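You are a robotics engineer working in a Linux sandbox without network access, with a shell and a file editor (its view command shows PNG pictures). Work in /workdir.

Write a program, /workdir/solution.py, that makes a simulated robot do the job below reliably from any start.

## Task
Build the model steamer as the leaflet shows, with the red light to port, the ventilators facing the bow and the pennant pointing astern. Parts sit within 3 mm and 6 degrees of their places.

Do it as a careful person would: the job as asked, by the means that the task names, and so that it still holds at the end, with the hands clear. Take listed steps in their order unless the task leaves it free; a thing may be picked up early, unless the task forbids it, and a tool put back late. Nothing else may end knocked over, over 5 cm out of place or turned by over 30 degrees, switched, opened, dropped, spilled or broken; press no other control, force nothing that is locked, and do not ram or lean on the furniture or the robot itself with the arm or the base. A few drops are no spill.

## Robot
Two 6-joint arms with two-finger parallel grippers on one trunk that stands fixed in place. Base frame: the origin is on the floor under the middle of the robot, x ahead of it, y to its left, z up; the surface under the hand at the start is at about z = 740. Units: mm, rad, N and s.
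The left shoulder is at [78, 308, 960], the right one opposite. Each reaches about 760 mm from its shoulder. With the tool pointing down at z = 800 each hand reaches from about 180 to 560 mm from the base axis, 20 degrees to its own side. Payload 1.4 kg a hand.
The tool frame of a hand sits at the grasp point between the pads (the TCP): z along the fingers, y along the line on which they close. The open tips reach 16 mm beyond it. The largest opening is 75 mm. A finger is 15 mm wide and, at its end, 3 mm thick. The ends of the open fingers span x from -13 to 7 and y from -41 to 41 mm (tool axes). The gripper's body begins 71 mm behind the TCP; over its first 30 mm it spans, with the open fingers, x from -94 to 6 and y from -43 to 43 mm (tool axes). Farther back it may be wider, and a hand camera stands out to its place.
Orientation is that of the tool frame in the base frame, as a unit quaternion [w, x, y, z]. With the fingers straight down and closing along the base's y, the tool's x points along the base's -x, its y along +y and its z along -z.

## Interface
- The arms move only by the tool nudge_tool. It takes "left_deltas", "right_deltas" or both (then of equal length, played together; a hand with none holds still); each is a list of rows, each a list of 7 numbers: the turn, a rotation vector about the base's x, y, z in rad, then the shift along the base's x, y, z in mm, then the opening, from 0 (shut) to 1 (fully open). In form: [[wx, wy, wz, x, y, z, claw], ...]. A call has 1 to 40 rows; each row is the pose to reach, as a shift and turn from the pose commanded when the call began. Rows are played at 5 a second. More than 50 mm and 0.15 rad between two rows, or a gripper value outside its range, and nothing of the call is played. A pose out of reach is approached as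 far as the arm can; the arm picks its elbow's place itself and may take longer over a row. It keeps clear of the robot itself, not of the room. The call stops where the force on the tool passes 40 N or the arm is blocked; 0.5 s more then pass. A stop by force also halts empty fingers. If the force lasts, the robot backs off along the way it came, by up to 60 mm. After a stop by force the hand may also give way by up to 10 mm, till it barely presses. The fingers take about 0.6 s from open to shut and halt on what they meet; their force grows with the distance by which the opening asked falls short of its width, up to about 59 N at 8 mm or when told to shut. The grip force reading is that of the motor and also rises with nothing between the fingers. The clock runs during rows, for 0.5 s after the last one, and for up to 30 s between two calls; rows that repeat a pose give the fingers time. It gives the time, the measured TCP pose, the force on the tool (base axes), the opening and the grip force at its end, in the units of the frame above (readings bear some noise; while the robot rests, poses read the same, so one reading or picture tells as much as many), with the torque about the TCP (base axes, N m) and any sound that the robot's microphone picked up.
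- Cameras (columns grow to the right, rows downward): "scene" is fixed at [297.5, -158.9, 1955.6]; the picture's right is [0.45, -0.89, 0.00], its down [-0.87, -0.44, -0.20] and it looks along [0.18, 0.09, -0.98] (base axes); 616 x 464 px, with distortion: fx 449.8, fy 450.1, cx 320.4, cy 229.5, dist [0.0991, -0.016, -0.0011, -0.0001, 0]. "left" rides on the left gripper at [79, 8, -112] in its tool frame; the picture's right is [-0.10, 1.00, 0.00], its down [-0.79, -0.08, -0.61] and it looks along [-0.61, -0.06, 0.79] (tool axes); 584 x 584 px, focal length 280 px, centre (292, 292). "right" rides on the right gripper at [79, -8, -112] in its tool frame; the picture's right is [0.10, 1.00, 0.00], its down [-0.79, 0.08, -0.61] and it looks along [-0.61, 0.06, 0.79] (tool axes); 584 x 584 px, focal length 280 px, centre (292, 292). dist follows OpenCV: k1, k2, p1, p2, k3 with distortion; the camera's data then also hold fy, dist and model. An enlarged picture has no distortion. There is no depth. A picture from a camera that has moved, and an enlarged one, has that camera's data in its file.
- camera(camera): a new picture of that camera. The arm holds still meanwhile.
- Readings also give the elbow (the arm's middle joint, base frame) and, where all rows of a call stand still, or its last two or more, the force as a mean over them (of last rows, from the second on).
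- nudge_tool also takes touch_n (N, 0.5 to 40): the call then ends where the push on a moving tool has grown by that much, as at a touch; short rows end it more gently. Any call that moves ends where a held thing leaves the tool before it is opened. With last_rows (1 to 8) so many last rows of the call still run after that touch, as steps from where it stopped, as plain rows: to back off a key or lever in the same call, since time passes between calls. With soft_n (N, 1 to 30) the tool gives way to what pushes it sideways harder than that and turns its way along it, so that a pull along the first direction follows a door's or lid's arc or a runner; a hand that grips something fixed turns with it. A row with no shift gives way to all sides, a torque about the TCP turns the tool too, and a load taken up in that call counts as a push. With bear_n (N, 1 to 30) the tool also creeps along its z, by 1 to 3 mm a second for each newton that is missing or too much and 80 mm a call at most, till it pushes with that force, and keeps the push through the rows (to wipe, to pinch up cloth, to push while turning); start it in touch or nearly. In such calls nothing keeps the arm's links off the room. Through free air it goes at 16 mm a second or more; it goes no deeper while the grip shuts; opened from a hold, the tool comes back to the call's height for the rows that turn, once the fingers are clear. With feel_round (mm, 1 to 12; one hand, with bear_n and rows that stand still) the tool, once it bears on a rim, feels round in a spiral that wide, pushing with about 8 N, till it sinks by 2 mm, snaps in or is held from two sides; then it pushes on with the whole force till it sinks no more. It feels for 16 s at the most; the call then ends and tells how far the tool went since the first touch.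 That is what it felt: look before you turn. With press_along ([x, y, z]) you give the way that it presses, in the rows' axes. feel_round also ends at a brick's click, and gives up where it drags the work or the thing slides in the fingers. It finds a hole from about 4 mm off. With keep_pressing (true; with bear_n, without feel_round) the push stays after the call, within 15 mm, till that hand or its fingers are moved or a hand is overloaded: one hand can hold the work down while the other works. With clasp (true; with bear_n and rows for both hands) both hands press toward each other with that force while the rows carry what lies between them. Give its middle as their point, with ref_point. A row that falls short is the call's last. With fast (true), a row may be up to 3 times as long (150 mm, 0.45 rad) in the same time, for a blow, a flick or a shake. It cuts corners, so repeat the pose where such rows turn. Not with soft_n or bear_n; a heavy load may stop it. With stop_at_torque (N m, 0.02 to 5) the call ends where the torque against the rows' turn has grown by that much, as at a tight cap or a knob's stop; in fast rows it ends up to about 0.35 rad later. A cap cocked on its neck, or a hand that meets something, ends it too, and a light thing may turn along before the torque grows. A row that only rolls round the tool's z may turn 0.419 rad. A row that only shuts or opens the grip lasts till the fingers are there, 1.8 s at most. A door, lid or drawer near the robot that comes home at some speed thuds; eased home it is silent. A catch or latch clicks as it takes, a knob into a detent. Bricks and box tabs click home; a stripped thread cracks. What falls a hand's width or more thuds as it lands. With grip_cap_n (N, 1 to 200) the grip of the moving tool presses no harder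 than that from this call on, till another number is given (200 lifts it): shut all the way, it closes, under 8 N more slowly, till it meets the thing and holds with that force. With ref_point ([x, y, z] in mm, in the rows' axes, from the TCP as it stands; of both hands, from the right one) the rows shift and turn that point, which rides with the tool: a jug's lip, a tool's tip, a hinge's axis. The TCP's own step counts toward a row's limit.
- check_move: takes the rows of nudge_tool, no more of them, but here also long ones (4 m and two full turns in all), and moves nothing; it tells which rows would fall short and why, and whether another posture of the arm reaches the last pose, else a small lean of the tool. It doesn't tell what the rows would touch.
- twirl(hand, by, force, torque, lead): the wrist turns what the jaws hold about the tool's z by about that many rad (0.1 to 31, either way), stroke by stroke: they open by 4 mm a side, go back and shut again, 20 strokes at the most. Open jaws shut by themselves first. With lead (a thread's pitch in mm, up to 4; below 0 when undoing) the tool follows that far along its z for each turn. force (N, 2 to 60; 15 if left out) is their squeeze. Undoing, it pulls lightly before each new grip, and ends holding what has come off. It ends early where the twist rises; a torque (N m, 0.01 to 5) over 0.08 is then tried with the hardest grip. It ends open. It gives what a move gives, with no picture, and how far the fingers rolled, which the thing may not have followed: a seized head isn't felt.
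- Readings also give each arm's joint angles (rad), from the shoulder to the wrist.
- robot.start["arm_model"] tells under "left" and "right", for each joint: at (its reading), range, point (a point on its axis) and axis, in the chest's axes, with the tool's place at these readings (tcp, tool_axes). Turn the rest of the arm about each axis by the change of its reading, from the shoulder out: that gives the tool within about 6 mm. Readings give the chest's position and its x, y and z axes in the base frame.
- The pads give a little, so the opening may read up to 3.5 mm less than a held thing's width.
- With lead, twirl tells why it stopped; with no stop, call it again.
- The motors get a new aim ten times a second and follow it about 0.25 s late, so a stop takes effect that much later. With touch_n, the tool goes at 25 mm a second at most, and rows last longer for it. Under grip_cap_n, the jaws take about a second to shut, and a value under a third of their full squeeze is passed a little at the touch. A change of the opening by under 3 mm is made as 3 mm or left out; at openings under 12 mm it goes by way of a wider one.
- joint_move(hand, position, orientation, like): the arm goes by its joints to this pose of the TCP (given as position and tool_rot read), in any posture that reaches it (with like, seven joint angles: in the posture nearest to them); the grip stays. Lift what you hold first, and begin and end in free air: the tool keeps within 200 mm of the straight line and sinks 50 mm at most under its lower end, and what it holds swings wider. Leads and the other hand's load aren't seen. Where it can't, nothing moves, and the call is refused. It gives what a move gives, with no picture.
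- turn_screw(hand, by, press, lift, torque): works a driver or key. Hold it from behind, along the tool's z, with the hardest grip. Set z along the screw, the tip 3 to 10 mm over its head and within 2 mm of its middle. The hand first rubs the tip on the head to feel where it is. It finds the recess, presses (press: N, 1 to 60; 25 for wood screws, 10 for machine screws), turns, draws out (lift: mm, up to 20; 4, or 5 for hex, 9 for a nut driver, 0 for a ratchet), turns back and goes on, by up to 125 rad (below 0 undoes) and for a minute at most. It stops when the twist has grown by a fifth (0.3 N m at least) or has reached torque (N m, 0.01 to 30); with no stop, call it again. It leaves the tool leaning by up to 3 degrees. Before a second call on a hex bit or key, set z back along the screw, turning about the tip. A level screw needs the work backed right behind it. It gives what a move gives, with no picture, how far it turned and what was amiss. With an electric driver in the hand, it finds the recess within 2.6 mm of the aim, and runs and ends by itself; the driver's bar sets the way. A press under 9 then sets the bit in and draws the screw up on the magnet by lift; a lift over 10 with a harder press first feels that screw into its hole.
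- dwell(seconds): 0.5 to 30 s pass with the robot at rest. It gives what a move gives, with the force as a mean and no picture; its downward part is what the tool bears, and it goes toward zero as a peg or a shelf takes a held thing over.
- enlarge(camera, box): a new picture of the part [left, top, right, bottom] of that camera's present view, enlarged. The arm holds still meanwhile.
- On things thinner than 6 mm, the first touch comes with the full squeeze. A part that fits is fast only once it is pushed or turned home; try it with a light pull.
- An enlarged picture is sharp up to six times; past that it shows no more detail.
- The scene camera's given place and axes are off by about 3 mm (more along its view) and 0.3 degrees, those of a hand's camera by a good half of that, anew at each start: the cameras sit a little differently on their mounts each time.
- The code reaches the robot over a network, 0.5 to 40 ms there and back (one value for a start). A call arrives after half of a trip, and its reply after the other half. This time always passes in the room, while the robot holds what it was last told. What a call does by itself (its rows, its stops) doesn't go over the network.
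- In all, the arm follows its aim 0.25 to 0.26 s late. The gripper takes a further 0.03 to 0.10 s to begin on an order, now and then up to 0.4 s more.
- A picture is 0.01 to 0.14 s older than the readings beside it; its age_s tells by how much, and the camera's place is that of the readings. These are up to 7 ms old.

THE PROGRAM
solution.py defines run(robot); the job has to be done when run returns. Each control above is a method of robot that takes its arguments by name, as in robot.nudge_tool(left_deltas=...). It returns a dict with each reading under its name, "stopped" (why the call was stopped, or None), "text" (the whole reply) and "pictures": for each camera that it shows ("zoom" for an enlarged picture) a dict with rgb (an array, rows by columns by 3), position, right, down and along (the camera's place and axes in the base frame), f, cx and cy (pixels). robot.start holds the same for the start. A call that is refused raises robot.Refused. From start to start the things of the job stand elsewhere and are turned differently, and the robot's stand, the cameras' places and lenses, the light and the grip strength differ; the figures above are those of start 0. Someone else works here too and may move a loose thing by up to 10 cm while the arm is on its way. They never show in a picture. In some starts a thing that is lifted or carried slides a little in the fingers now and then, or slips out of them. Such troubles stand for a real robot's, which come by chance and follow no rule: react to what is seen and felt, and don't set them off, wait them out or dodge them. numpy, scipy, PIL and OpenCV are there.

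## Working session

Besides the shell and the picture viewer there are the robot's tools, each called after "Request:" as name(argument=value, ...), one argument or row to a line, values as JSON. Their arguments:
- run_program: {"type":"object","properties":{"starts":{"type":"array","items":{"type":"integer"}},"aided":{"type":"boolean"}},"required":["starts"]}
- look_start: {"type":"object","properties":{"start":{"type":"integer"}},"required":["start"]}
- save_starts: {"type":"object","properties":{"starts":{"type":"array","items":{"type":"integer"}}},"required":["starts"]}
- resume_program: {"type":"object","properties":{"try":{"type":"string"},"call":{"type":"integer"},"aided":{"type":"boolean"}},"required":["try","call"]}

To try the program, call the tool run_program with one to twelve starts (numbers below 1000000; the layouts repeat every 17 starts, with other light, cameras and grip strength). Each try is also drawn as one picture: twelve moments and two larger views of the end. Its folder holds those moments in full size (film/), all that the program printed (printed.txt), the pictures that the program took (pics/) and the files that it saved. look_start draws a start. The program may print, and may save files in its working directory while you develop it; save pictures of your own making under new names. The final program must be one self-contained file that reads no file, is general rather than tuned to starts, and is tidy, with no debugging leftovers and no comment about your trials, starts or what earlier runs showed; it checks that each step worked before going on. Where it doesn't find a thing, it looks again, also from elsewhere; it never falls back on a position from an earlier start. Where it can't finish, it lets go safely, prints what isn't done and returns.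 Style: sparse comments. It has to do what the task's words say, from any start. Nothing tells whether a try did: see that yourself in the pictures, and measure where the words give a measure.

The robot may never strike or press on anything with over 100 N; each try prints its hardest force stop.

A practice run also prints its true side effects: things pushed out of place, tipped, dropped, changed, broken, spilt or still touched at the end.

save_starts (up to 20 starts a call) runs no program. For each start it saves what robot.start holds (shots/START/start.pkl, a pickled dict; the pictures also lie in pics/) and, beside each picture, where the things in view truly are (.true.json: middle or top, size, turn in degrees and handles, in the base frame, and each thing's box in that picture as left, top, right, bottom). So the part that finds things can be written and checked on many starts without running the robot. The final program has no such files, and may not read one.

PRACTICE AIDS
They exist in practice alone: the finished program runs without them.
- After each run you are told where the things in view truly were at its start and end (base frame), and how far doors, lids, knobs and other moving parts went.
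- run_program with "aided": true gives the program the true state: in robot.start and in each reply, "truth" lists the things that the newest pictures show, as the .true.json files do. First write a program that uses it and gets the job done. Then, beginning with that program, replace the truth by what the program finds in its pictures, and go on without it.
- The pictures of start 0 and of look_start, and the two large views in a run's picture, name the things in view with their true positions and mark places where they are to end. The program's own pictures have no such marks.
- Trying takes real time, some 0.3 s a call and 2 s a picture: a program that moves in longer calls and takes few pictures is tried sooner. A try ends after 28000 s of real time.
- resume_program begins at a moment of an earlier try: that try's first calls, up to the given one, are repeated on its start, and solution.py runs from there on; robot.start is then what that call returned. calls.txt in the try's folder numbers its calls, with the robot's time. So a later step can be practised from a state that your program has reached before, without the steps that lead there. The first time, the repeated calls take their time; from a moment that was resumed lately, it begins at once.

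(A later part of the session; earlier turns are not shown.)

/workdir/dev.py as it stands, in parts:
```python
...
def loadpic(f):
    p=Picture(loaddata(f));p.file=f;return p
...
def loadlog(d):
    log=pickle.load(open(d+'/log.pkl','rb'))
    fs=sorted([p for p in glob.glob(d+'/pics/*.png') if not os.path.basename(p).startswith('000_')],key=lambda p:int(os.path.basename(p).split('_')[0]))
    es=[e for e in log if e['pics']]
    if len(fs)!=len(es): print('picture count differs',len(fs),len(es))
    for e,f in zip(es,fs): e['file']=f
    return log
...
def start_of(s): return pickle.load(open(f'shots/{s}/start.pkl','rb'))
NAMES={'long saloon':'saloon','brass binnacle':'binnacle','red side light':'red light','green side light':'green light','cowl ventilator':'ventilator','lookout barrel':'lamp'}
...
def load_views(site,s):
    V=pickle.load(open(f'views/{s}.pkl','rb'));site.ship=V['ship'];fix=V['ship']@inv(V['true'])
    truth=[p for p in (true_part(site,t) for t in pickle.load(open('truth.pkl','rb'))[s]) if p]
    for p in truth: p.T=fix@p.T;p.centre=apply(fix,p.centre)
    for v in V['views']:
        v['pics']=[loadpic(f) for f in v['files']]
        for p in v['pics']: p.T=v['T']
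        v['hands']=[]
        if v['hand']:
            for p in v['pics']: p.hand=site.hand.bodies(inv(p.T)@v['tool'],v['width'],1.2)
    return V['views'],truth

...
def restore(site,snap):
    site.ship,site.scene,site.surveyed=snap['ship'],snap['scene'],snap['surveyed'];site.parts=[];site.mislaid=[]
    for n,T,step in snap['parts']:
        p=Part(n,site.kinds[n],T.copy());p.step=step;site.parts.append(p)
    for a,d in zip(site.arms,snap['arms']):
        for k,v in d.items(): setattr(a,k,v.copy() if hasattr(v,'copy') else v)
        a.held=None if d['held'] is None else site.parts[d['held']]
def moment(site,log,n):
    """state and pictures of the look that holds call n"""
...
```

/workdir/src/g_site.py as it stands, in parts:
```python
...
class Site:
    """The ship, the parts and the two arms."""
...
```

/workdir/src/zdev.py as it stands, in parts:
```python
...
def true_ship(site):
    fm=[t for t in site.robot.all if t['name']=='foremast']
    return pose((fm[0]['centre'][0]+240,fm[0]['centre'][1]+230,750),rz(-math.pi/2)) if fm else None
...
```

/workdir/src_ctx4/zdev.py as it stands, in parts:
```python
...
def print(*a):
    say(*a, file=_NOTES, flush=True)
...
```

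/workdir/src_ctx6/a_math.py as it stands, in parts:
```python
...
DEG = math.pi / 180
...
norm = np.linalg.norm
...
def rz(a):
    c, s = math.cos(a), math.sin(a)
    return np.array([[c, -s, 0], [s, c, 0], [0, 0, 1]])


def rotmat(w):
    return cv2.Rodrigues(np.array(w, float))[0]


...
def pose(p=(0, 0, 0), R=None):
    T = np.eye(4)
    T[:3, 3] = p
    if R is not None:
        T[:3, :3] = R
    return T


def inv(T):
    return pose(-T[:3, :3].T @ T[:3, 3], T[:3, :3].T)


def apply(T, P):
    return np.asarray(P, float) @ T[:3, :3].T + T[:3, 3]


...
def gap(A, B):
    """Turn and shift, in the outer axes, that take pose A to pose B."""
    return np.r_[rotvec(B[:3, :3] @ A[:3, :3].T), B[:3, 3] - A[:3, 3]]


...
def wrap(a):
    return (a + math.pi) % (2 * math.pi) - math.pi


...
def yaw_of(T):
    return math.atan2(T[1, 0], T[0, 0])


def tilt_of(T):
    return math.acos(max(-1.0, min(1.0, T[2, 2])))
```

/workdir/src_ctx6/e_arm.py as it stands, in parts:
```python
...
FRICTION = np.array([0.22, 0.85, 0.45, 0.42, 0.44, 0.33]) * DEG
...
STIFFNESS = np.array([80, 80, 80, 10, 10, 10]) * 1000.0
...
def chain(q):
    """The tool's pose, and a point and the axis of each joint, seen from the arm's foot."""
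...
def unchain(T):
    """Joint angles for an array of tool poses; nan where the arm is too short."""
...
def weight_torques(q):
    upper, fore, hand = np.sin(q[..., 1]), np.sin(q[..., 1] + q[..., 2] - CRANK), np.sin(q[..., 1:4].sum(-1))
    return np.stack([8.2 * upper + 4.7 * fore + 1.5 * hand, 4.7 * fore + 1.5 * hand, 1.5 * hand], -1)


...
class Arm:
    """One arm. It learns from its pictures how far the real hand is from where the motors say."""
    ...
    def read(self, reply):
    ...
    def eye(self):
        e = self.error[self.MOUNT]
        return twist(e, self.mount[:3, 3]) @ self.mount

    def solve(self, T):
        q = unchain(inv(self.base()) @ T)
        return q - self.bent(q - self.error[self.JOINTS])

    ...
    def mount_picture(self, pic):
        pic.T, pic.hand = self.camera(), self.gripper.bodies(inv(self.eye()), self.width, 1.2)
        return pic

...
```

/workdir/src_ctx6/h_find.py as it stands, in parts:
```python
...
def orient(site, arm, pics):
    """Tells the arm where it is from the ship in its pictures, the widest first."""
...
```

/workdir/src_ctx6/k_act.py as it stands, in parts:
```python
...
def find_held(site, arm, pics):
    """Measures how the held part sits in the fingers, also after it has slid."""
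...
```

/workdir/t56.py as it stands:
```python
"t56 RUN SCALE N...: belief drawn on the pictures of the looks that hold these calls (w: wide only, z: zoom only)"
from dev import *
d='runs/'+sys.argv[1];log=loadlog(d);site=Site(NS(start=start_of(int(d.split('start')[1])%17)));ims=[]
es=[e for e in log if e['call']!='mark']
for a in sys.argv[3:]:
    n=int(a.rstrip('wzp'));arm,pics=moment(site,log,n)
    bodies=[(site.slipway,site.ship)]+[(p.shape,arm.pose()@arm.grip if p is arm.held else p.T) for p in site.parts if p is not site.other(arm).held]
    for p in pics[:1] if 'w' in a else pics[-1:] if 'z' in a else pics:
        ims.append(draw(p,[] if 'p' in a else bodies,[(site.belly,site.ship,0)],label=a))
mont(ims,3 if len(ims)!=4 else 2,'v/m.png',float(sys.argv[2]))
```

```bash
cd /workdir && export OMP_NUM_THREADS=1 OPENBLAS_NUM_THREADS=1; cat > t57.py <<'E'
"friction and bias of each joint from the follow calls of runs"
from dev import *
rows=[]
for d in sys.argv[1:]:
    log=pickle.load(open(f'runs/{d}/log.pkl','rb'));st=start_of(int(d.split('start')[1])%17)
    arms={h:Arm(NS(start=st),h,None) for h in('left','right')};held={'left':None,'right':None};last=None
    for e in log:
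        if e.get('tag')=='pick': held[last]=e['name']
        if e['call']=='joint_move':
            A=arms[e['kw']['hand']];w,x,y,z=e['kw']['orientation'];A.aim=unchain(inv(A.foot)@pose(e['kw']['position'],Rotation.from_quat([x,y,z,w]).as_matrix()));A.read(e['r'])
        if e['call']=='nudge_tool':
            last=h='left' if 'left_deltas' in e['kw'] else 'right';A=arms[h];T=chain(A.aim)[0];q0=A.q.copy();D=np.array(e['kw'][h+'_deltas'])
            qs=np.array([unchain(pose(T[:3,3]+r[3:6],rotmat(r[:3])@T[:3,:3])) for r in D])
            A.read(e['r']);A.aim=A.q.copy() if e['r']['stopped'] else qs[-1]
            if D[-1,6]>0 or A.width<2.5: held[h]=None
            if len(qs)>2 and not e['r']['stopped'] and np.abs(qs[-2]-qs[-3]).max()<1e-5:
                Tq,P,ax=chain(A.q);lever=np.cross(ax,Tq[:3,3]-P)[:,2]
                rows.append(dict(run=d,n=e['n'],hand=h,held=held[h],q=A.q.copy(),q0=q0,ext=qs[-2],end=qs[-1],lever=lever,tau=weight_torques(A.q),rows=len(qs)))
pickle.dump(rows,open('/tmp/fol.pkl','wb'))
def rfit(X,y):
    w=np.ones(len(y))
    for _ in range(10):
        b=np.linalg.solve(X.T@(X*w[:,None])+1e-3*np.eye(X.shape[1]),X.T@(w*y));r=y-X@b;w=1/(1+(r/.3)**2)
    return b,1.48*np.median(np.abs(r))
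for j in range(6):
  for kind in ('small','big'):
    R=[r for r in rows if abs(abs(r['ext'][j]-r['end'][j])/FRICTION[j]-1)<.05 and (r['q'][j]-r['q0'][j])*np.sign(r['ext'][j]-r['end'][j])>.15*DEG and (np.abs(r['end']-r['q0']).max()<3.1*DEG)==(kind=='small') and r['q'][2]>55*DEG]
    s=np.array([np.sign(r['ext'][j]-r['end'][j]) for r in R]);y=np.array([r['ext'][j]-r['q'][j] for r in R])/DEG
    lev=np.array([r['lever'][j] for r in R])/STIFFNESS[j]/DEG;tau=np.array([r['tau'][j-1] if 1<=j<=3 else 0 for r in R]);t0=tau.mean()
    grp=[('saloon',),('boat deck',),('funnel','wheelhouse','stern cabin','hatch cover')]
    X=np.c_[s,s*(tau-t0),np.ones(len(R)),tau-t0,np.array([[r['held'] in g for g in grp] for r in R])*lev[:,None]]
    b,sd=rfit(X,y);print(j+1,kind,len(R),'D,dD/tau,b,db/tau',b[:4],'t0 %.1f'%t0,'W',b[4:],'sd %.2f'%sd)
    if kind=='big':
        out=[]
        for run in sys.argv[1:]:
            for h in('left','right'):
                m=np.array([r['run']==run and r['hand']==h for r in R])
                if m.sum()>10: out.append(rfit(X[m][:,[0,2]],(y-X@b)[m])[0])
        print('    per arm dD',np.array(out)[:,0],'\n    db',np.array(out)[:,1])
E
python3 t57.py $(ls runs | grep 017)
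```

```text
1 small 74 D,dD/tau,b,db/tau [ 0.33  0.   -0.01  0.  ] t0 0.0 W [0. 0. 0.] sd 0.10
1 big 303 D,dD/tau,b,db/tau [ 0.34  0.   -0.02  0.  ] t0 0.0 W [0. 0. 0.] sd 0.10
    per arm dD [-0.02  0.05  0.02 -0.02 -0.01  0.02 -0.04 -0.03 -0.01  0.05 -0.05] 
    db [ 0.03  0.02  0.   -0.04  0.05  0.03  0.01 -0.06 -0.01  0.05 -0.07]
2 small 379 D,dD/tau,b,db/tau [ 1.04  0.06 -0.05 -0.01] t0 10.5 W [ 0.17  0.01 -0.11] sd 0.19
2 big 552 D,dD/tau,b,db/tau [ 1.03  0.08 -0.1  -0.  ] t0 9.7 W [0.59 0.77 0.19] sd 0.21
    per arm dD [ 0.09 -0.01 -0.01  0.05  0.01 -0.08 -0.01  0.03  0.11 -0.07  0.14] 
    db [ 0.08  0.01 -0.01  0.08  0.05 -0.03 -0.07 -0.05 -0.06 -0.09  0.33]
3 small 77 D,dD/tau,b,db/tau [ 0.49  0.1  -0.19 -0.12] t0 5.1 W [0.   0.32 0.9 ] sd 0.31
3 big 475 D,dD/tau,b,db/tau [ 0.58  0.05 -0.16 -0.04] t0 4.6 W [ 1.19  0.42 -0.31] sd 0.25
    per arm dD [ 0.05  0.07  0.   -0.08 -0.04 -0.02 -0.02 -0.03  0.03  0.09  0.4 ] 
    db [-0.12  0.03  0.05 -0.05 -0.1  -0.01  0.03  0.02  0.12  0.03 -0.27]
4 small 559 D,dD/tau,b,db/tau [0.46 0.08 0.05 0.07] t0 0.8 W [0.72 0.27 0.06] sd 0.27
4 big 472 D,dD/tau,b,db/tau [ 0.64 -0.01  0.01 -0.06] t0 0.5 W [0.61 0.65 0.14] sd 0.26
    per arm dD [ 0.07 -0.04 -0.01 -0.03  0.01 -0.01  0.03 -0.04  0.05  0.02  0.55] 
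    db [ 0.12 -0.02 -0.03 -0.08  0.09  0.02  0.05  0.01 -0.05  0.    0.14]
5 small 302 D,dD/tau,b,db/tau [ 0.49  0.   -0.02  0.  ] t0 0.0 W [-0.28  0.13  0.33] sd 0.20
5 big 237 D,dD/tau,b,db/tau [ 0.57  0.   -0.    0.  ] t0 0.0 W [ 0.82  0.83 -0.27] sd 0.17
    per arm dD [ 0.08  0.16  0.01 -0.06 -0.04 -0.05  0.02 -0.01 -0.05 -0.05  0.14] 
    db [ 0.07  0.06 -0.01 -0.07  0.04  0.    0.01 -0.03 -0.03 -0.05  0.28]
6 small 548 D,dD/tau,b,db/tau [0.36 0.   0.03 0.  ] t0 0.0 W [-2.24  1.26 -0.68] sd 0.19
6 big 310 D,dD/tau,b,db/tau [ 0.47  0.   -0.01  0.  ] t0 0.0 W [ 1.45 -2.67  2.05] sd 0.18
    per arm dD [-0.03 -0.04  0.01  0.05 -0.04 -0.   -0.01  0.03  0.02 -0.1  -0.1 ] 
    db [-0.05 -0.03 -0.06 -0.07  0.12  0.09 -0.07 -0.   -0.03  0.18 -0.04]
```

```bash
cd /workdir && export OMP_NUM_THREADS=1 OPENBLAS_NUM_THREADS=1; python3 t56.py 017_start2 1 47z 748z; cp v/m.png v/m1.png;  python3 t56.py 017_start9 1 217z 262z; cp v/m.png v/m2.png; python3 t56.py 017_start12 1 217z 251z; python3 -c "
import cv2,numpy as np
a=[cv2.imread(f'v/{n}.png')[:584,:1168] for n in ('m1','m2','m')]
cv2.imwrite('v/m.png',cv2.resize(np.hstack([np.vstack([x[:,:584],x[:,584:]]) for x in a]),None,fx=.72,fy=.72,interpolation=cv2.INTER_AREA))"
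```

```text
(no output)
```

View /workdir/v/m.png

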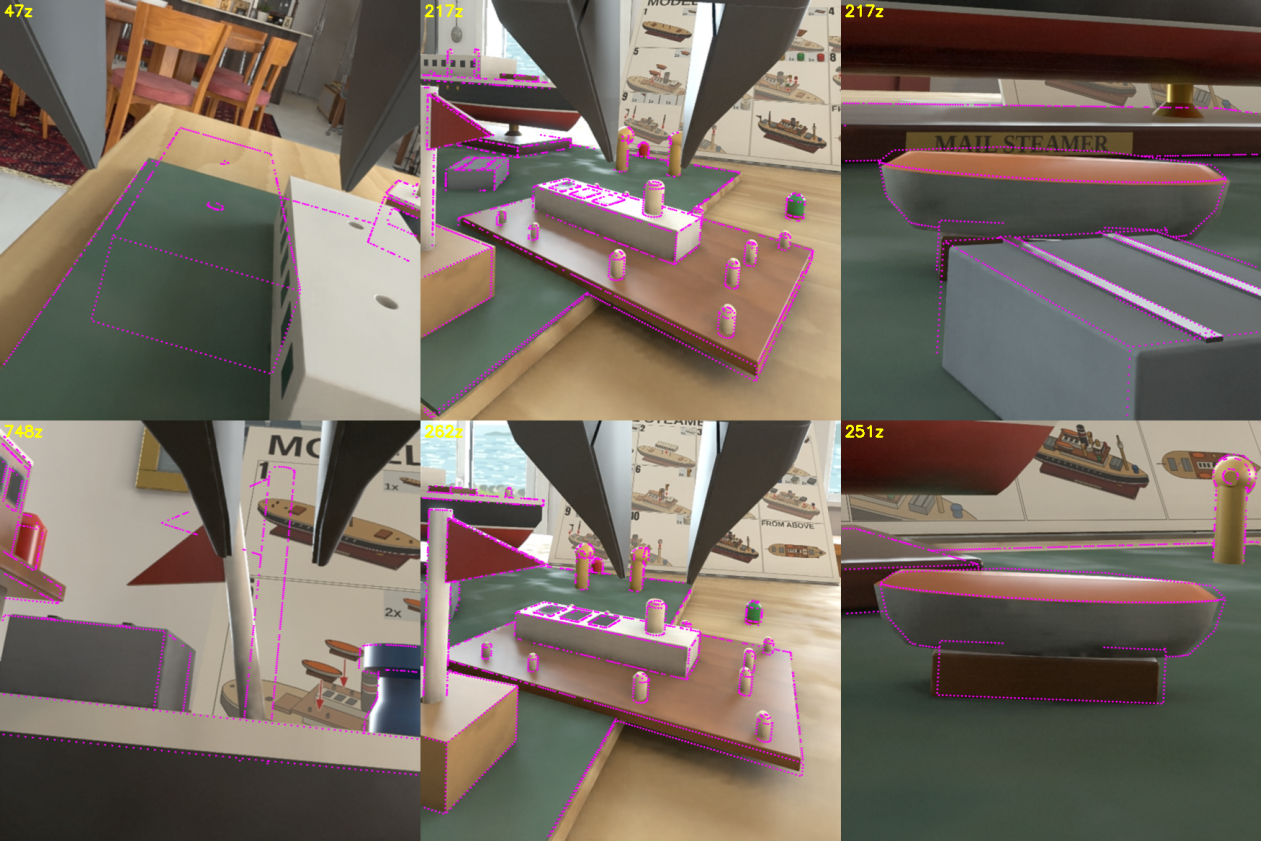

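```bash
cd /workdir && export OMP_NUM_THREADS=1 OPENBLAS_NUM_THREADS=1; python3 - <<'E'
import pickle
log=pickle.load(open('runs/017_start2/log.pkl','rb'))
e=[e for e in log if e.get('n')==651][0];print(e['call'],[t for t in e['r']['truth'] if 'mast' in t['name']][:1])
E
cat > mkbench.py <<'E'
"bench/RUN.pkl: every look after the survey, with the state after orient, what it was for, and the truth in the believed frame"
from dev import *
os.makedirs('bench',exist_ok=True)
for run in sys.argv[1:]:
    log=loadlog('runs/'+run);s=int(run.split('start')[1]);site=Site(NS(start=start_of(s%17)))
    fm=[t for t in pickle.load(open('truth.pkl','rb'))[s%17] if t['name']=='foremast'][0]['centre'];S=pose((fm[0]+240,fm[1]+230,750),rz(-math.pi/2))
    out=[];pick=None
    for i,e in enumerate(log):
        if e.get('tag')=='pick': pick=e
        if e['call']!='camera' or e['kw']['camera']=='scene' or not e['snap']['surveyed']: continue
        j=i+1
        while j<len(log) and log[j]['call']=='enlarge': j+=1
        if j!=i+2: continue
        k=j
        while k<len(log) and log[k]['call']=='mark': k+=1
        marks={m['tag']:m for m in log[j:k]};arm,pics=moment(site,log,e['n']);ok=orient(site,arm,pics)
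        snap=pickle.loads(pickle.dumps(e['snap']));snap['arms'][site.arms.index(arm)].update(error=arm.error.copy(),cov=arm.cov.copy())
        F=site.ship@inv(S);tr={}
        for t in log[i]['r'].get('truth',[])+log[i+1]['r'].get('truth',[]):
            tr[tuple(t['centre'])]=dict(name=NAMES.get(t['name'],t['name']),centre=apply(F,t['centre']),yaw=t['yaw']*DEG+yaw_of(F),tilt=t['tilt'])
        out.append(dict(run=run,n=e['n'],hand=arm.hand,files=[log[i]['file'],log[i+1]['file']],snap=snap,before=e['snap'],ok=ok,marks=marks,truth=list(tr.values()),pick=pick,
                        what='held' if 'held' in marks else 'refit' if 'refit' in marks else 'seated'))
    pickle.dump(out,open(f'bench/{run}.pkl','wb'));print(run,len(out))
E
cat >> dev.py <<'E'
def bench(site,c,key='snap'):
    restore(site,c[key]);arm=site.arms[c['hand']=='right'];return arm,[arm.mount_picture(loadpic(f)) for f in c['files']]
def cases(pat='*'): return [c for f in sorted(glob.glob(f'bench/{pat}.pkl')) for c in pickle.load(open(f,'rb'))]
def versus(c,part,T):
    "truth less belief: centre, yaw, tilt"
    mid=apply(T,part.shape.centre);ts=[t for t in c['truth'] if t['name']==part.name]
    if not ts: return None
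    t=min(ts,key=lambda t:norm(t['centre']-mid));n=len(part.kind.same)
    dy=0 if part.kind.round or t['tilt']>20 else wrap((t['yaw']+math.pi*(part.name=='flagstaff')-yaw_of(T))*n)/n/DEG
    return np.r_[t['centre']-mid,dy,t['tilt']-tilt_of(T)/DEG]
E
(python3 mkbench.py 017_start0 017_start2 017_start5 > o1.txt 2>&1 &); python3 mkbench.py 017_start9 017_start12 017_start16; sleep 5; cat o1.txt; python3 t56.py 017_start2 0.7 651 654z 660z 696 
```

```text
camera [{'name': 'foremast', 'centre': [340.0, -260.0, 826.0], 'size': [14.0, 14.0, 153.0], 'yaw': -90.0, 'tilt': 0, 'foot_top_z': [750.0, 903.0]}]
017_start9 52
  orient 0.59 2091 45 True
017_start12 164
  orient 0.68 1496 44 True
  orient 0.61 2026 26 True
  orient 0.63 1788 33 True
  orient 0.6 2419 28 True
017_start16 166
  orient 0.24 559 8 False
  orient 0.18 448 2 False
  orient 0.26 249 3 False
  orient 0.62 389 55 True
  orient 0.57 313 29 True
  orient 0.75 847 87 True
  orient 0.79 837 29 True
  orient 0.7 1641 30 True
  orient 0.7 1630 26 True
  orient 0.95 686 35 True
  orient 0.66 902 30 True
  orient 0.6 1576 46 True
  orient 0.65 1604 39 True
  orient 0.71 1459 33 True
017_start0 137
  orient 0.58 1511 301 True
  orient 0.57 2048 29 True
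  orient 0.77 1035 31 True
017_start2 140
  orient 0.63 1555 33 True
017_start5 72
```

View /workdir/v/m.png

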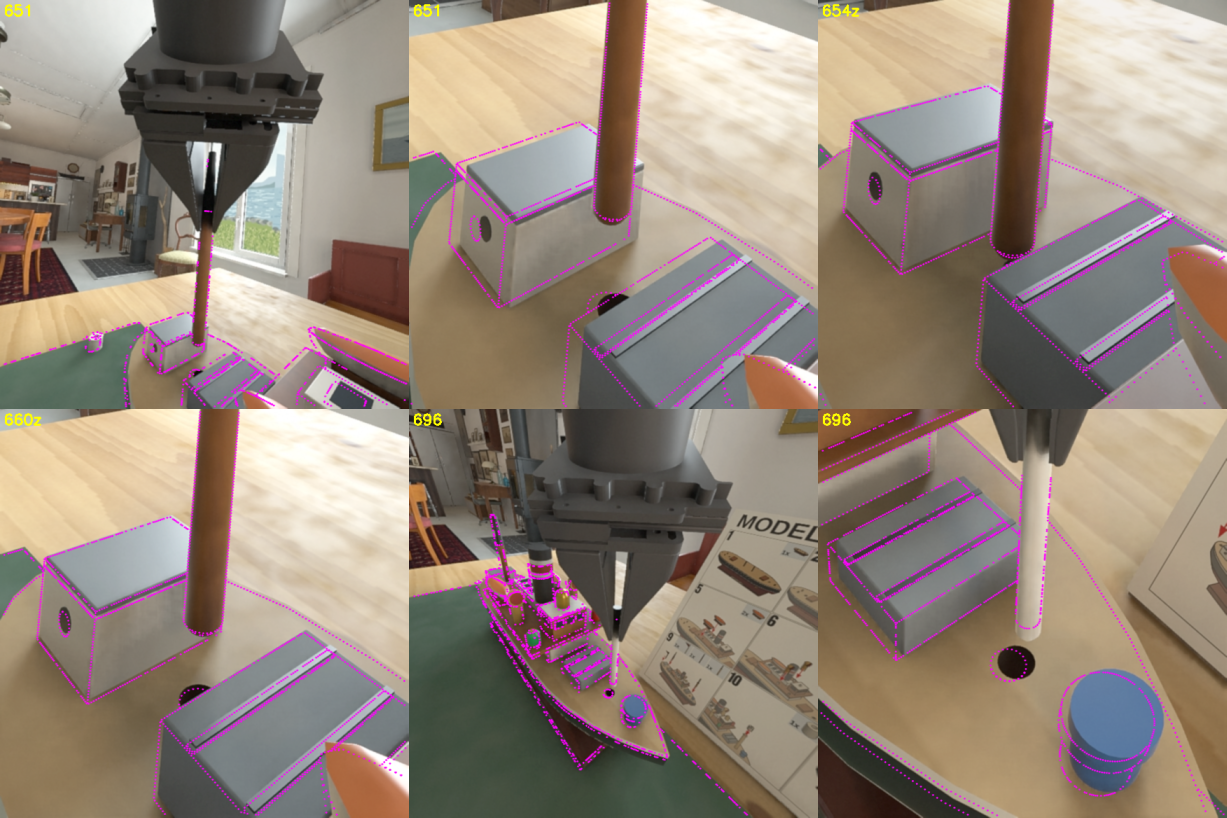

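```bash
cd /workdir && export OMP_NUM_THREADS=1 OPENBLAS_NUM_THREADS=1; cat > t58.py <<'E'
"in-hand benchmark: replays find_held over each hold; t58 PATTERN [NAME...] (verbose with names)"
from dev import *
import collections
site=Site(NS(start=start_of(0)));res=collections.defaultdict(list);last=None
def note(*a): pass
for c in cases(sys.argv[1]):
    if c['what']!='held' or not c['ok']: continue
    name=c['pick']['name']
    if sys.argv[2:] and name.split()[0] not in sys.argv[2:]: continue
    arm,pics=bench(site,c);key=(c['run'],c['pick']['at'])
    if key!=last: arm.grip=arm.first_grip;arm.grip_doubt=None;k=0
    else: arm.grip,arm.grip_doubt=keep;k+=1
    last=key;part=arm.held
    if part is None: continue
    ok=find_held(site,arm,pics);keep=arm.grip,getattr(arm,'grip_doubt',None)
    a,b=versus(c,part,arm.pose()@arm.first_grip),versus(c,part,arm.pose()@arm.grip)
    if a is None or norm(b[:3])>25: continue
    res[name].append(np.r_[norm(a[:2]),abs(a[2]),abs(a[4]),norm(b[:2]),abs(b[2]),abs(b[4]),abs(b[3]),not ok])
    if sys.argv[2:]:
        R=arm.pose()[:3,:3];d=gap(arm.first_grip,arm.grip)
        print(c['run'][9:],c['n'],name[:5],k,'ok' if ok else 'NO','pick',np.r_[R.T@a[:3],a[3:]].round(1),'est',np.r_[R.T@b[:3],b[3:]].round(1),'rot',(d[:3]/DEG).round())
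print('            n   pick: xy z tilt | est: xy z tilt yaw   (median / 90%)')
for n,r in res.items():
    r=np.array(r);print(f'{n:12s}{len(r):3d}',np.median(r[:,:7],0).round(1),np.percentile(r[:,:7],90,0).round(1),int(r[:,7].sum()))
r=np.vstack(list(res.values()));print('all',len(r),np.minimum(r,[4,4,8,4,4,8,8,1]).mean(0))
E
time python3 t58.py '017*'
```

```text
  held? 0.84 19
  held? 0.32 238
            n   pick: xy z tilt | est: xy z tilt yaw   (median / 90%)
saloon       33 [1.4 1.8 1.6 0.7 0.5 0.3 0.1] [ 5.8  5.7 11.1  3.   2.3  1.   0.6] 1
boat deck    48 [1.5 0.6 0.3 1.2 0.8 0.3 0.2] [2.6 2.1 0.9 2.6 2.7 0.7 0.5] 0
capstan      22 [1.  0.4 0.4 0.8 0.4 0.3 0. ] [2.5 0.9 0.7 1.8 0.8 7.4 0. ] 0
hatch cover  40 [0.6 0.7 0.7 0.6 0.4 0.4 0.3] [1.4 1.9 3.3 1.2 0.9 1.3 1.2] 0
stern cabin  16 [0.9 0.4 0.4 0.9 0.5 0.3 0.2] [2.1 0.7 0.6 1.4 1.  0.5 0.5] 0
foremast     64 [3.6 1.5 1.6 3.1 2.4 1.2 0. ] [10.3  2.4 11.1  6.2  7.2  4.4  0. ] 0
wheelhouse   27 [0.9 0.5 0.7 0.6 0.6 0.4 0.3] [3.  1.5 2.6 1.7 0.9 0.7 0.7] 0
funnel       22 [1.1 0.7 0.3 0.7 0.6 0.7 0. ] [1.8 1.4 0.8 1.7 1.3 1.5 0. ] 0
lifeboat     48 [0.7 0.6 0.6 0.6 0.4 0.4 0.4] [2.1 1.5 4.7 1.1 1.2 2.  1.7] 0
ventilator   56 [1.1 1.  1.  1.  0.6 0.5 1. ] [2.8 1.7 5.8 1.9 1.2 2.3 3.5] 0
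red light    19 [1.3 0.5 2.8 0.9 0.4 0.6 0. ] [3.8 1.1 8.2 2.5 1.  1.2 0. ] 1
green light  17 [0.9 0.8 0.4 0.5 0.3 0.5 0. ] [2.  1.5 0.9 1.5 0.9 1.  0. ] 0
binnacle     19 [0.6 0.5 0.3 0.8 1.  3.1 0. ] [1.  1.2 1.1 2.1 2.6 7.9 0. ] 0
mainmast      7 [1.  0.1 0.4 2.  0.4 1.3 0. ] [1.4 0.3 0.5 3.4 2.  3.8 0. ] 0
all 438 [1.54 0.97 1.65 1.24 0.98 1.09 0.41 0.  ]
real	2m42.236s
user	2m42.232s
sys	0m0.667s
```

```bash
cd /workdir && export OMP_NUM_THREADS=1 OPENBLAS_NUM_THREADS=1; python3 t58.py '017*' foremast binnacle capstan | awk '{k=$1 $3; c[k]++; if (c[k]<=9) print}' | sed 's/  */ /g' | cut -c1-120 | head -90
```

```text
0 437 capst 0 ok pick [-0.5 -0.8 -0.7 0. -0.1] est [ 0.2 -0.8 -0.6 0. 0.2] rot [ 1. 0. -0.]
0 440 capst 1 ok pick [-1.7 1.7 0.7 0. 0.6] est [-1.3 1.7 1.2 0. 0.3] rot [ 1. -0. -0.]
0 457 capst 0 ok pick [ 2.1 -0.8 -1.9 0. -0.6] est [-1.7 -0.6 0.1 0. -1. ] rot [ 1. -1. 1.]
0 460 capst 1 ok pick [ 2.3 -0.4 0.3 0. 0.4] est [-0.6 -0.2 0.4 0. 0.3] rot [ 0. 0. -0.]
0 463 capst 2 ok pick [ 1.8 -0.4 -0.2 0. 0.7] est [-1.1 -0.3 -0.1 0. 0.8] rot [ 0. 0. -0.]
0 467 capst 3 ok pick [ 2.4 -0.8 -0.5 0. 0.7] est [-0.5 -0.7 -0.3 0. 0.6] rot [-0. 0. -1.]
0 563 forem 0 ok pick [ 1.1 -1.3 -1.8 0. -0.8] est [-0.9 -1.5 1.6 0. -1.6] rot [ 0. -1. 1.]
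0 566 forem 1 ok pick [ 1.8 -0.5 -3.4 0. 0. ] est [ 1.4 -0.4 -3.5 0. -1.8] rot [1. 2. 1.]
0 569 forem 2 ok pick [ 1. -1.2 -3.3 0. -0.1] est [ 0.5 -1.1 -3. 0. 0.5] rot [-0. 2. 0.]
0 587 forem 3 ok pick [ 0.7 -0.4 -3.1 0. -0.7] est [ 2.5 -0.8 -5.1 0. -2. ] rot [ 0. -1. 1.]
0 599 forem 4 ok pick [ 2.2 -1.1 -3.2 0. 0.6] est [ 1.3 -1.4 -6.5 0. -0.3] rot [-0. -1. 1.]
0 603 forem 5 ok pick [ 2. -1. -3.3 0. 2. ] est [ 3.3 -1.4 -4.6 0. 2.6] rot [ 0. -1. 1.]
0 607 forem 6 ok pick [ 2.3 -0.9 -3.1 0. 1.2] est [ 2. -1.1 -1.7 0. 2.6] rot [ 0. -1. 1.]
0 610 forem 7 ok pick [ 1.6 -0.6 -3.5 0. -1.5] est [ 2.1 -0.7 -3.7 0. -2.4] rot [ 0. -1. 1.]
0 613 forem 8 ok pick [ 1.8 -0.6 -3.8 0. -1.3] est [ 2. -0.6 -3.7 0. -1.5] rot [-0. -0. 0.]
12 500 binna 0 ok pick [ 0. -0.3 0.1 0. -5.3] est [-0.4 -0.6 0.3 0. -0. ] rot [-4. -5. -1.]
12 504 binna 1 ok pick [ 0.8 0.2 0. 0. -2.7] est [ 4.5 0.6 -6. 0. 7.5] rot [ -3. -17. 9.]
12 520 binna 0 ok pick [-0.7 -0.1 -0.3 0. -0.5] est [-0.6 -0.2 0.2 0. -0.7] rot [-0. 1. 0.]
12 523 binna 1 ok pick [-1. -0.1 -1.3 0. -0.3] est [-0.7 -0.2 -1.3 0. -0.2] rot [-0. -0. 0.]
12 526 binna 2 ok pick [-0.7 -0.3 -1.2 0. -0.6] est [-0.3 -0.5 -1.6 0. -0.4] rot [-0. -1. -0.]
12 535 binna 3 ok pick [-1. -0. -0.6 0. -0.7] est [-0.8 -0.3 -0.7 0. -3.1] rot [-0. -4. -0.]
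12 553 capst 0 ok pick [-0.2 -0.4 -0.1 0. 0. ] est [-0.5 -0.8 -0.4 0. 0.1] rot [-1. 0. -0.]
12 556 capst 1 ok pick [-0.3 0.2 0.6 0. -0.2] est [-0.6 -0.2 0.5 0. -0.3] rot [-1. 0. -1.]
12 574 capst 0 ok pick [-0.6 -0.1 0.3 0. -0.1] est [-0.5 -0.2 0.6 0. -0.2] rot [ 0. 0. -0.]
12 577 capst 1 ok pick [-0.7 -0.1 -0. 0. -0.4] est [-0.4 -0.1 -0.1 0. -0.1] rot [ 0. 0. -0.]
12 580 capst 2 ok pick [-0.4 0.8 -0.4 0. -0.4] est [-0.1 0.8 -0.5 0. -0.2] rot [ 0. 0. -0.]
12 597 capst 3 ok pick [-0.9 0.5 0.4 0. -0.4] est [-0.8 0.5 0.5 0. -0.4] rot [-0. 0. -1.]
12 692 forem 0 ok pick [-2.7 -0.1 4.3 0. -1.1] est [-1.7 -0. 3.3 0. -1.9] rot [ 0. -3. 1.]
12 695 forem 1 ok pick [-2.9 0.1 4.3 0. 0.8] est [-2. -0.3 -3.3 0. -0.6] rot [ 1. -1. 2.]
12 698 forem 2 ok pick [-2.5 0.5 4.7 0. 0.6] est [-1.7 0.1 -2.2 0. -0.6] rot [ 1. -1. 1.]
12 701 forem 3 ok pick [-2.8 -0.1 4. 0. 1.2] est [ 0.1 -0.4 -1.9 0. 1.7] rot [2. 1. 2.]
12 712 forem 4 ok pick [-1.7 0.2 3.1 0. -1.9] est [ 0.7 0. 0.7 0. -4.9] rot [-0. -3. 1.]
12 731 forem 5 ok pick [ 0.9 -0. 0.7 0. 6.4] est [ 0.6 -0.1 -0.4 0. 2.8] rot [1. 4. 2.]
12 735 forem 6 ok pick [0.9 0.2 0.1 0. 0.8] est [ 1.7 -0.2 -3.3 0. 2. ] rot [2. 5. 2.]
12 738 forem 7 ok pick [ 0.5 0. 0.2 0. -0.9] est [ 0.2 -0.2 -1.1 0. 2.2] rot [-1. 5. 0.]
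12 764 forem 8 ok pick [ 2.4 0.9 -2.6 0. 3. ] est [-0.7 -0.3 -1. 0. -0.6] rot [ 0. 12. 2.]
16 599 binna 0 ok pick [-0.6 0.1 -0.4 0. -0. ] est [-0.7 0.1 0.1 0. -6.8] rot [ 1. -9. -0.]
16 602 binna 1 ok pick [-0.7 0.1 -0.1 0. -0. ] est [-0.4 0.2 -0.1 0. 5.3] rot [-1. -5. 0.]
16 605 binna 2 ok pick [-1.9 1.2 1.2 0. -0.4] est [-2.1 1. 2. 0. 2.2] rot [ 1. -10. -1.]
16 608 binna 3 ok pick [-1.2 -0. 0.3 0. -0.3] est [-1.6 -0.2 1.4 0. 9.3] rot [ 1. -10. -1.]
16 622 binna 0 ok pick [-0.8 -0.1 -0.6 0. -0.7] est [-1.1 -0.1 -0. 0. -7.4] rot [ 1. -7. -1.]
16 625 binna 1 ok pick [-0.8 -0.3 0.3 0. 0.4] est [-1.5 -0.1 1.8 0. -9.3] rot [ 0. -10. 0.]
16 628 binna 2 ok pick [-0.4 -0.5 -0.9 0. -0.3] est [-1.4 -0.4 0.9 0. 3.2] rot [ -0. -11. 1.]
16 631 binna 3 ok pick [-0.7 -0.1 -0.3 0. -0.1] est [-1.7 0. 1.5 0. 5.1] rot [ -1. -11. 1.]
16 640 binna 4 ok pick [-0.2 -0.4 -0.4 0. 0.3] est [-1.5 -0.2 1.7 0. 6.5] rot [ 0. -11. 1.]
16 654 capst 0 ok pick [-1. 0.6 -0.1 0. 0.5] est [-0.4 0.7 0. 0. 0.6] rot [-0. -0. -1.]
16 657 capst 1 ok pick [-1.4 0.5 0.6 0. -0.1] est [-0.7 0.6 0.7 0. -0.2] rot [-0. -0. -0.]
16 660 capst 2 ok pick [-1.6 -0.1 0. 0. 0.4] est [-1. -0.1 0.3 0. 0.7] rot [-0. -0. -0.]
16 664 capst 3 ok pick [-1.4 0.1 -0.1 0. -0.5] est [-0.7 0.3 0. 0. -0.4] rot [-0. -1. -0.]
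16 808 forem 0 ok pick [ 1. -0.5 -0.6 0. -0.4] est [ 0.7 -0.4 -0.9 0. -0.2] rot [-0. 0. -0.]
16 811 forem 1 ok pick [ 0.7 0.4 0.6 0. -0.8] est [ 0.6 0.5 0.1 0. -0.5] rot [-0. 0. 0.]
16 814 forem 2 ok pick [ 0.9 0.5 0.1 0. -0.3] est [ 0.8 0.6 -0.4 0. -0. ] rot [-0. 0. 0.]
16 822 forem 3 ok pick [ 0.2 0.1 -0.2 0. 0.3] est [ 0.3 0.2 -0.7 0. 0.4] rot [-0. 1. 0.]
2 448 binna 0 ok pick [-0.1 0.4 -0.6 0. 0.3] est [-0.2 0.5 -0.9 0. -0.8] rot [-1. 1. 1.]
2 451 binna 1 ok pick [-1. -0.1 -0. 0. -0.6] est [-1. 0. -0.7 0. 0.2] rot [-0. 1. 0.]
2 454 binna 2 ok pick [-1. -0.6 -0.5 0. -0.1] est [-1.3 -0.6 -0.7 0. -0.6] rot [-0. 3. 1.]
2 463 binna 3 ok pick [-0.6 -0.4 0.3 0. 0.3] est [-6.3 -0.4 -3.4 0. -1.7] rot [-0. 3. 0.]
2 477 capst 0 ok pick [-0.6 0.3 -0. 0. -0.7] est [ 0.1 0.4 -0.1 0. -0. ] rot [1. 0. 0.]
2 480 capst 1 ok pick [-0.8 -0.5 0.3 0. -0.8] est [-0.2 -0.4 0.3 0. -0.2] rot [ 1. -0. -0.]
2 495 capst 0 ok pick [-1.6 -0.3 -2.4 0. -0.4] est [ 1. -0.3 -0.7 0. -8.7] rot [-0. -9. 1.]
2 499 capst 1 ok pick [-0.8 0.2 -0.3 0. -0.3] est [2.1 0.1 0.7 0. 6.5] rot [ 0. -9. 1.]
2 502 capst 2 ok pick [-1.1 0.1 -0.8 0. 0.2] est [ 1.7 -0.1 0.3 0. 8.4] rot [ 0. -9. 1.]
2 529 capst 3 ok pick [-0.7 0.1 -0.7 0. -1.2] est [ 1.9 -0.1 0.6 0. 7.5] rot [ 0. -9. 1.]
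 n pick: xy z tilt | est: xy z tilt yaw (median / 90%)
capstan 22 [1. 0.4 0.4 0.8 0.4 0.3 0. ] [2.5 0.9 0.7 1.8 0.8 7.4 0. ] 0
foremast 64 [3.6 1.5 1.6 3.1 2.4 1.2 0. ] [10.3 2.4 11.1 6.2 7.2 4.4 0. ] 0
binnacle 19 [0.6 0.5 0.3 0.8 1. 3.1 0. ] [1. 1.2 1.1 2.1 2.6 7.9 0. ] 0
all 105 [2.34 1.13 2.44 2. 1.82 2.13 0. 0. ]
```

```bash
cd /workdir; wc -l src/*.py
```

```text
    94 src/a_math.py
   110 src/b_shape.py
   215 src/c_kit.py
   205 src/d_see.py
   275 src/e_arm.py
   176 src/f_hand.py
   129 src/g_site.py
   101 src/h_find.py
   194 src/i_search.py
   262 src/j_plan.py
   275 src/k_act.py
   165 src/l_job.py
    64 src/zdev.py
  2265 total
```

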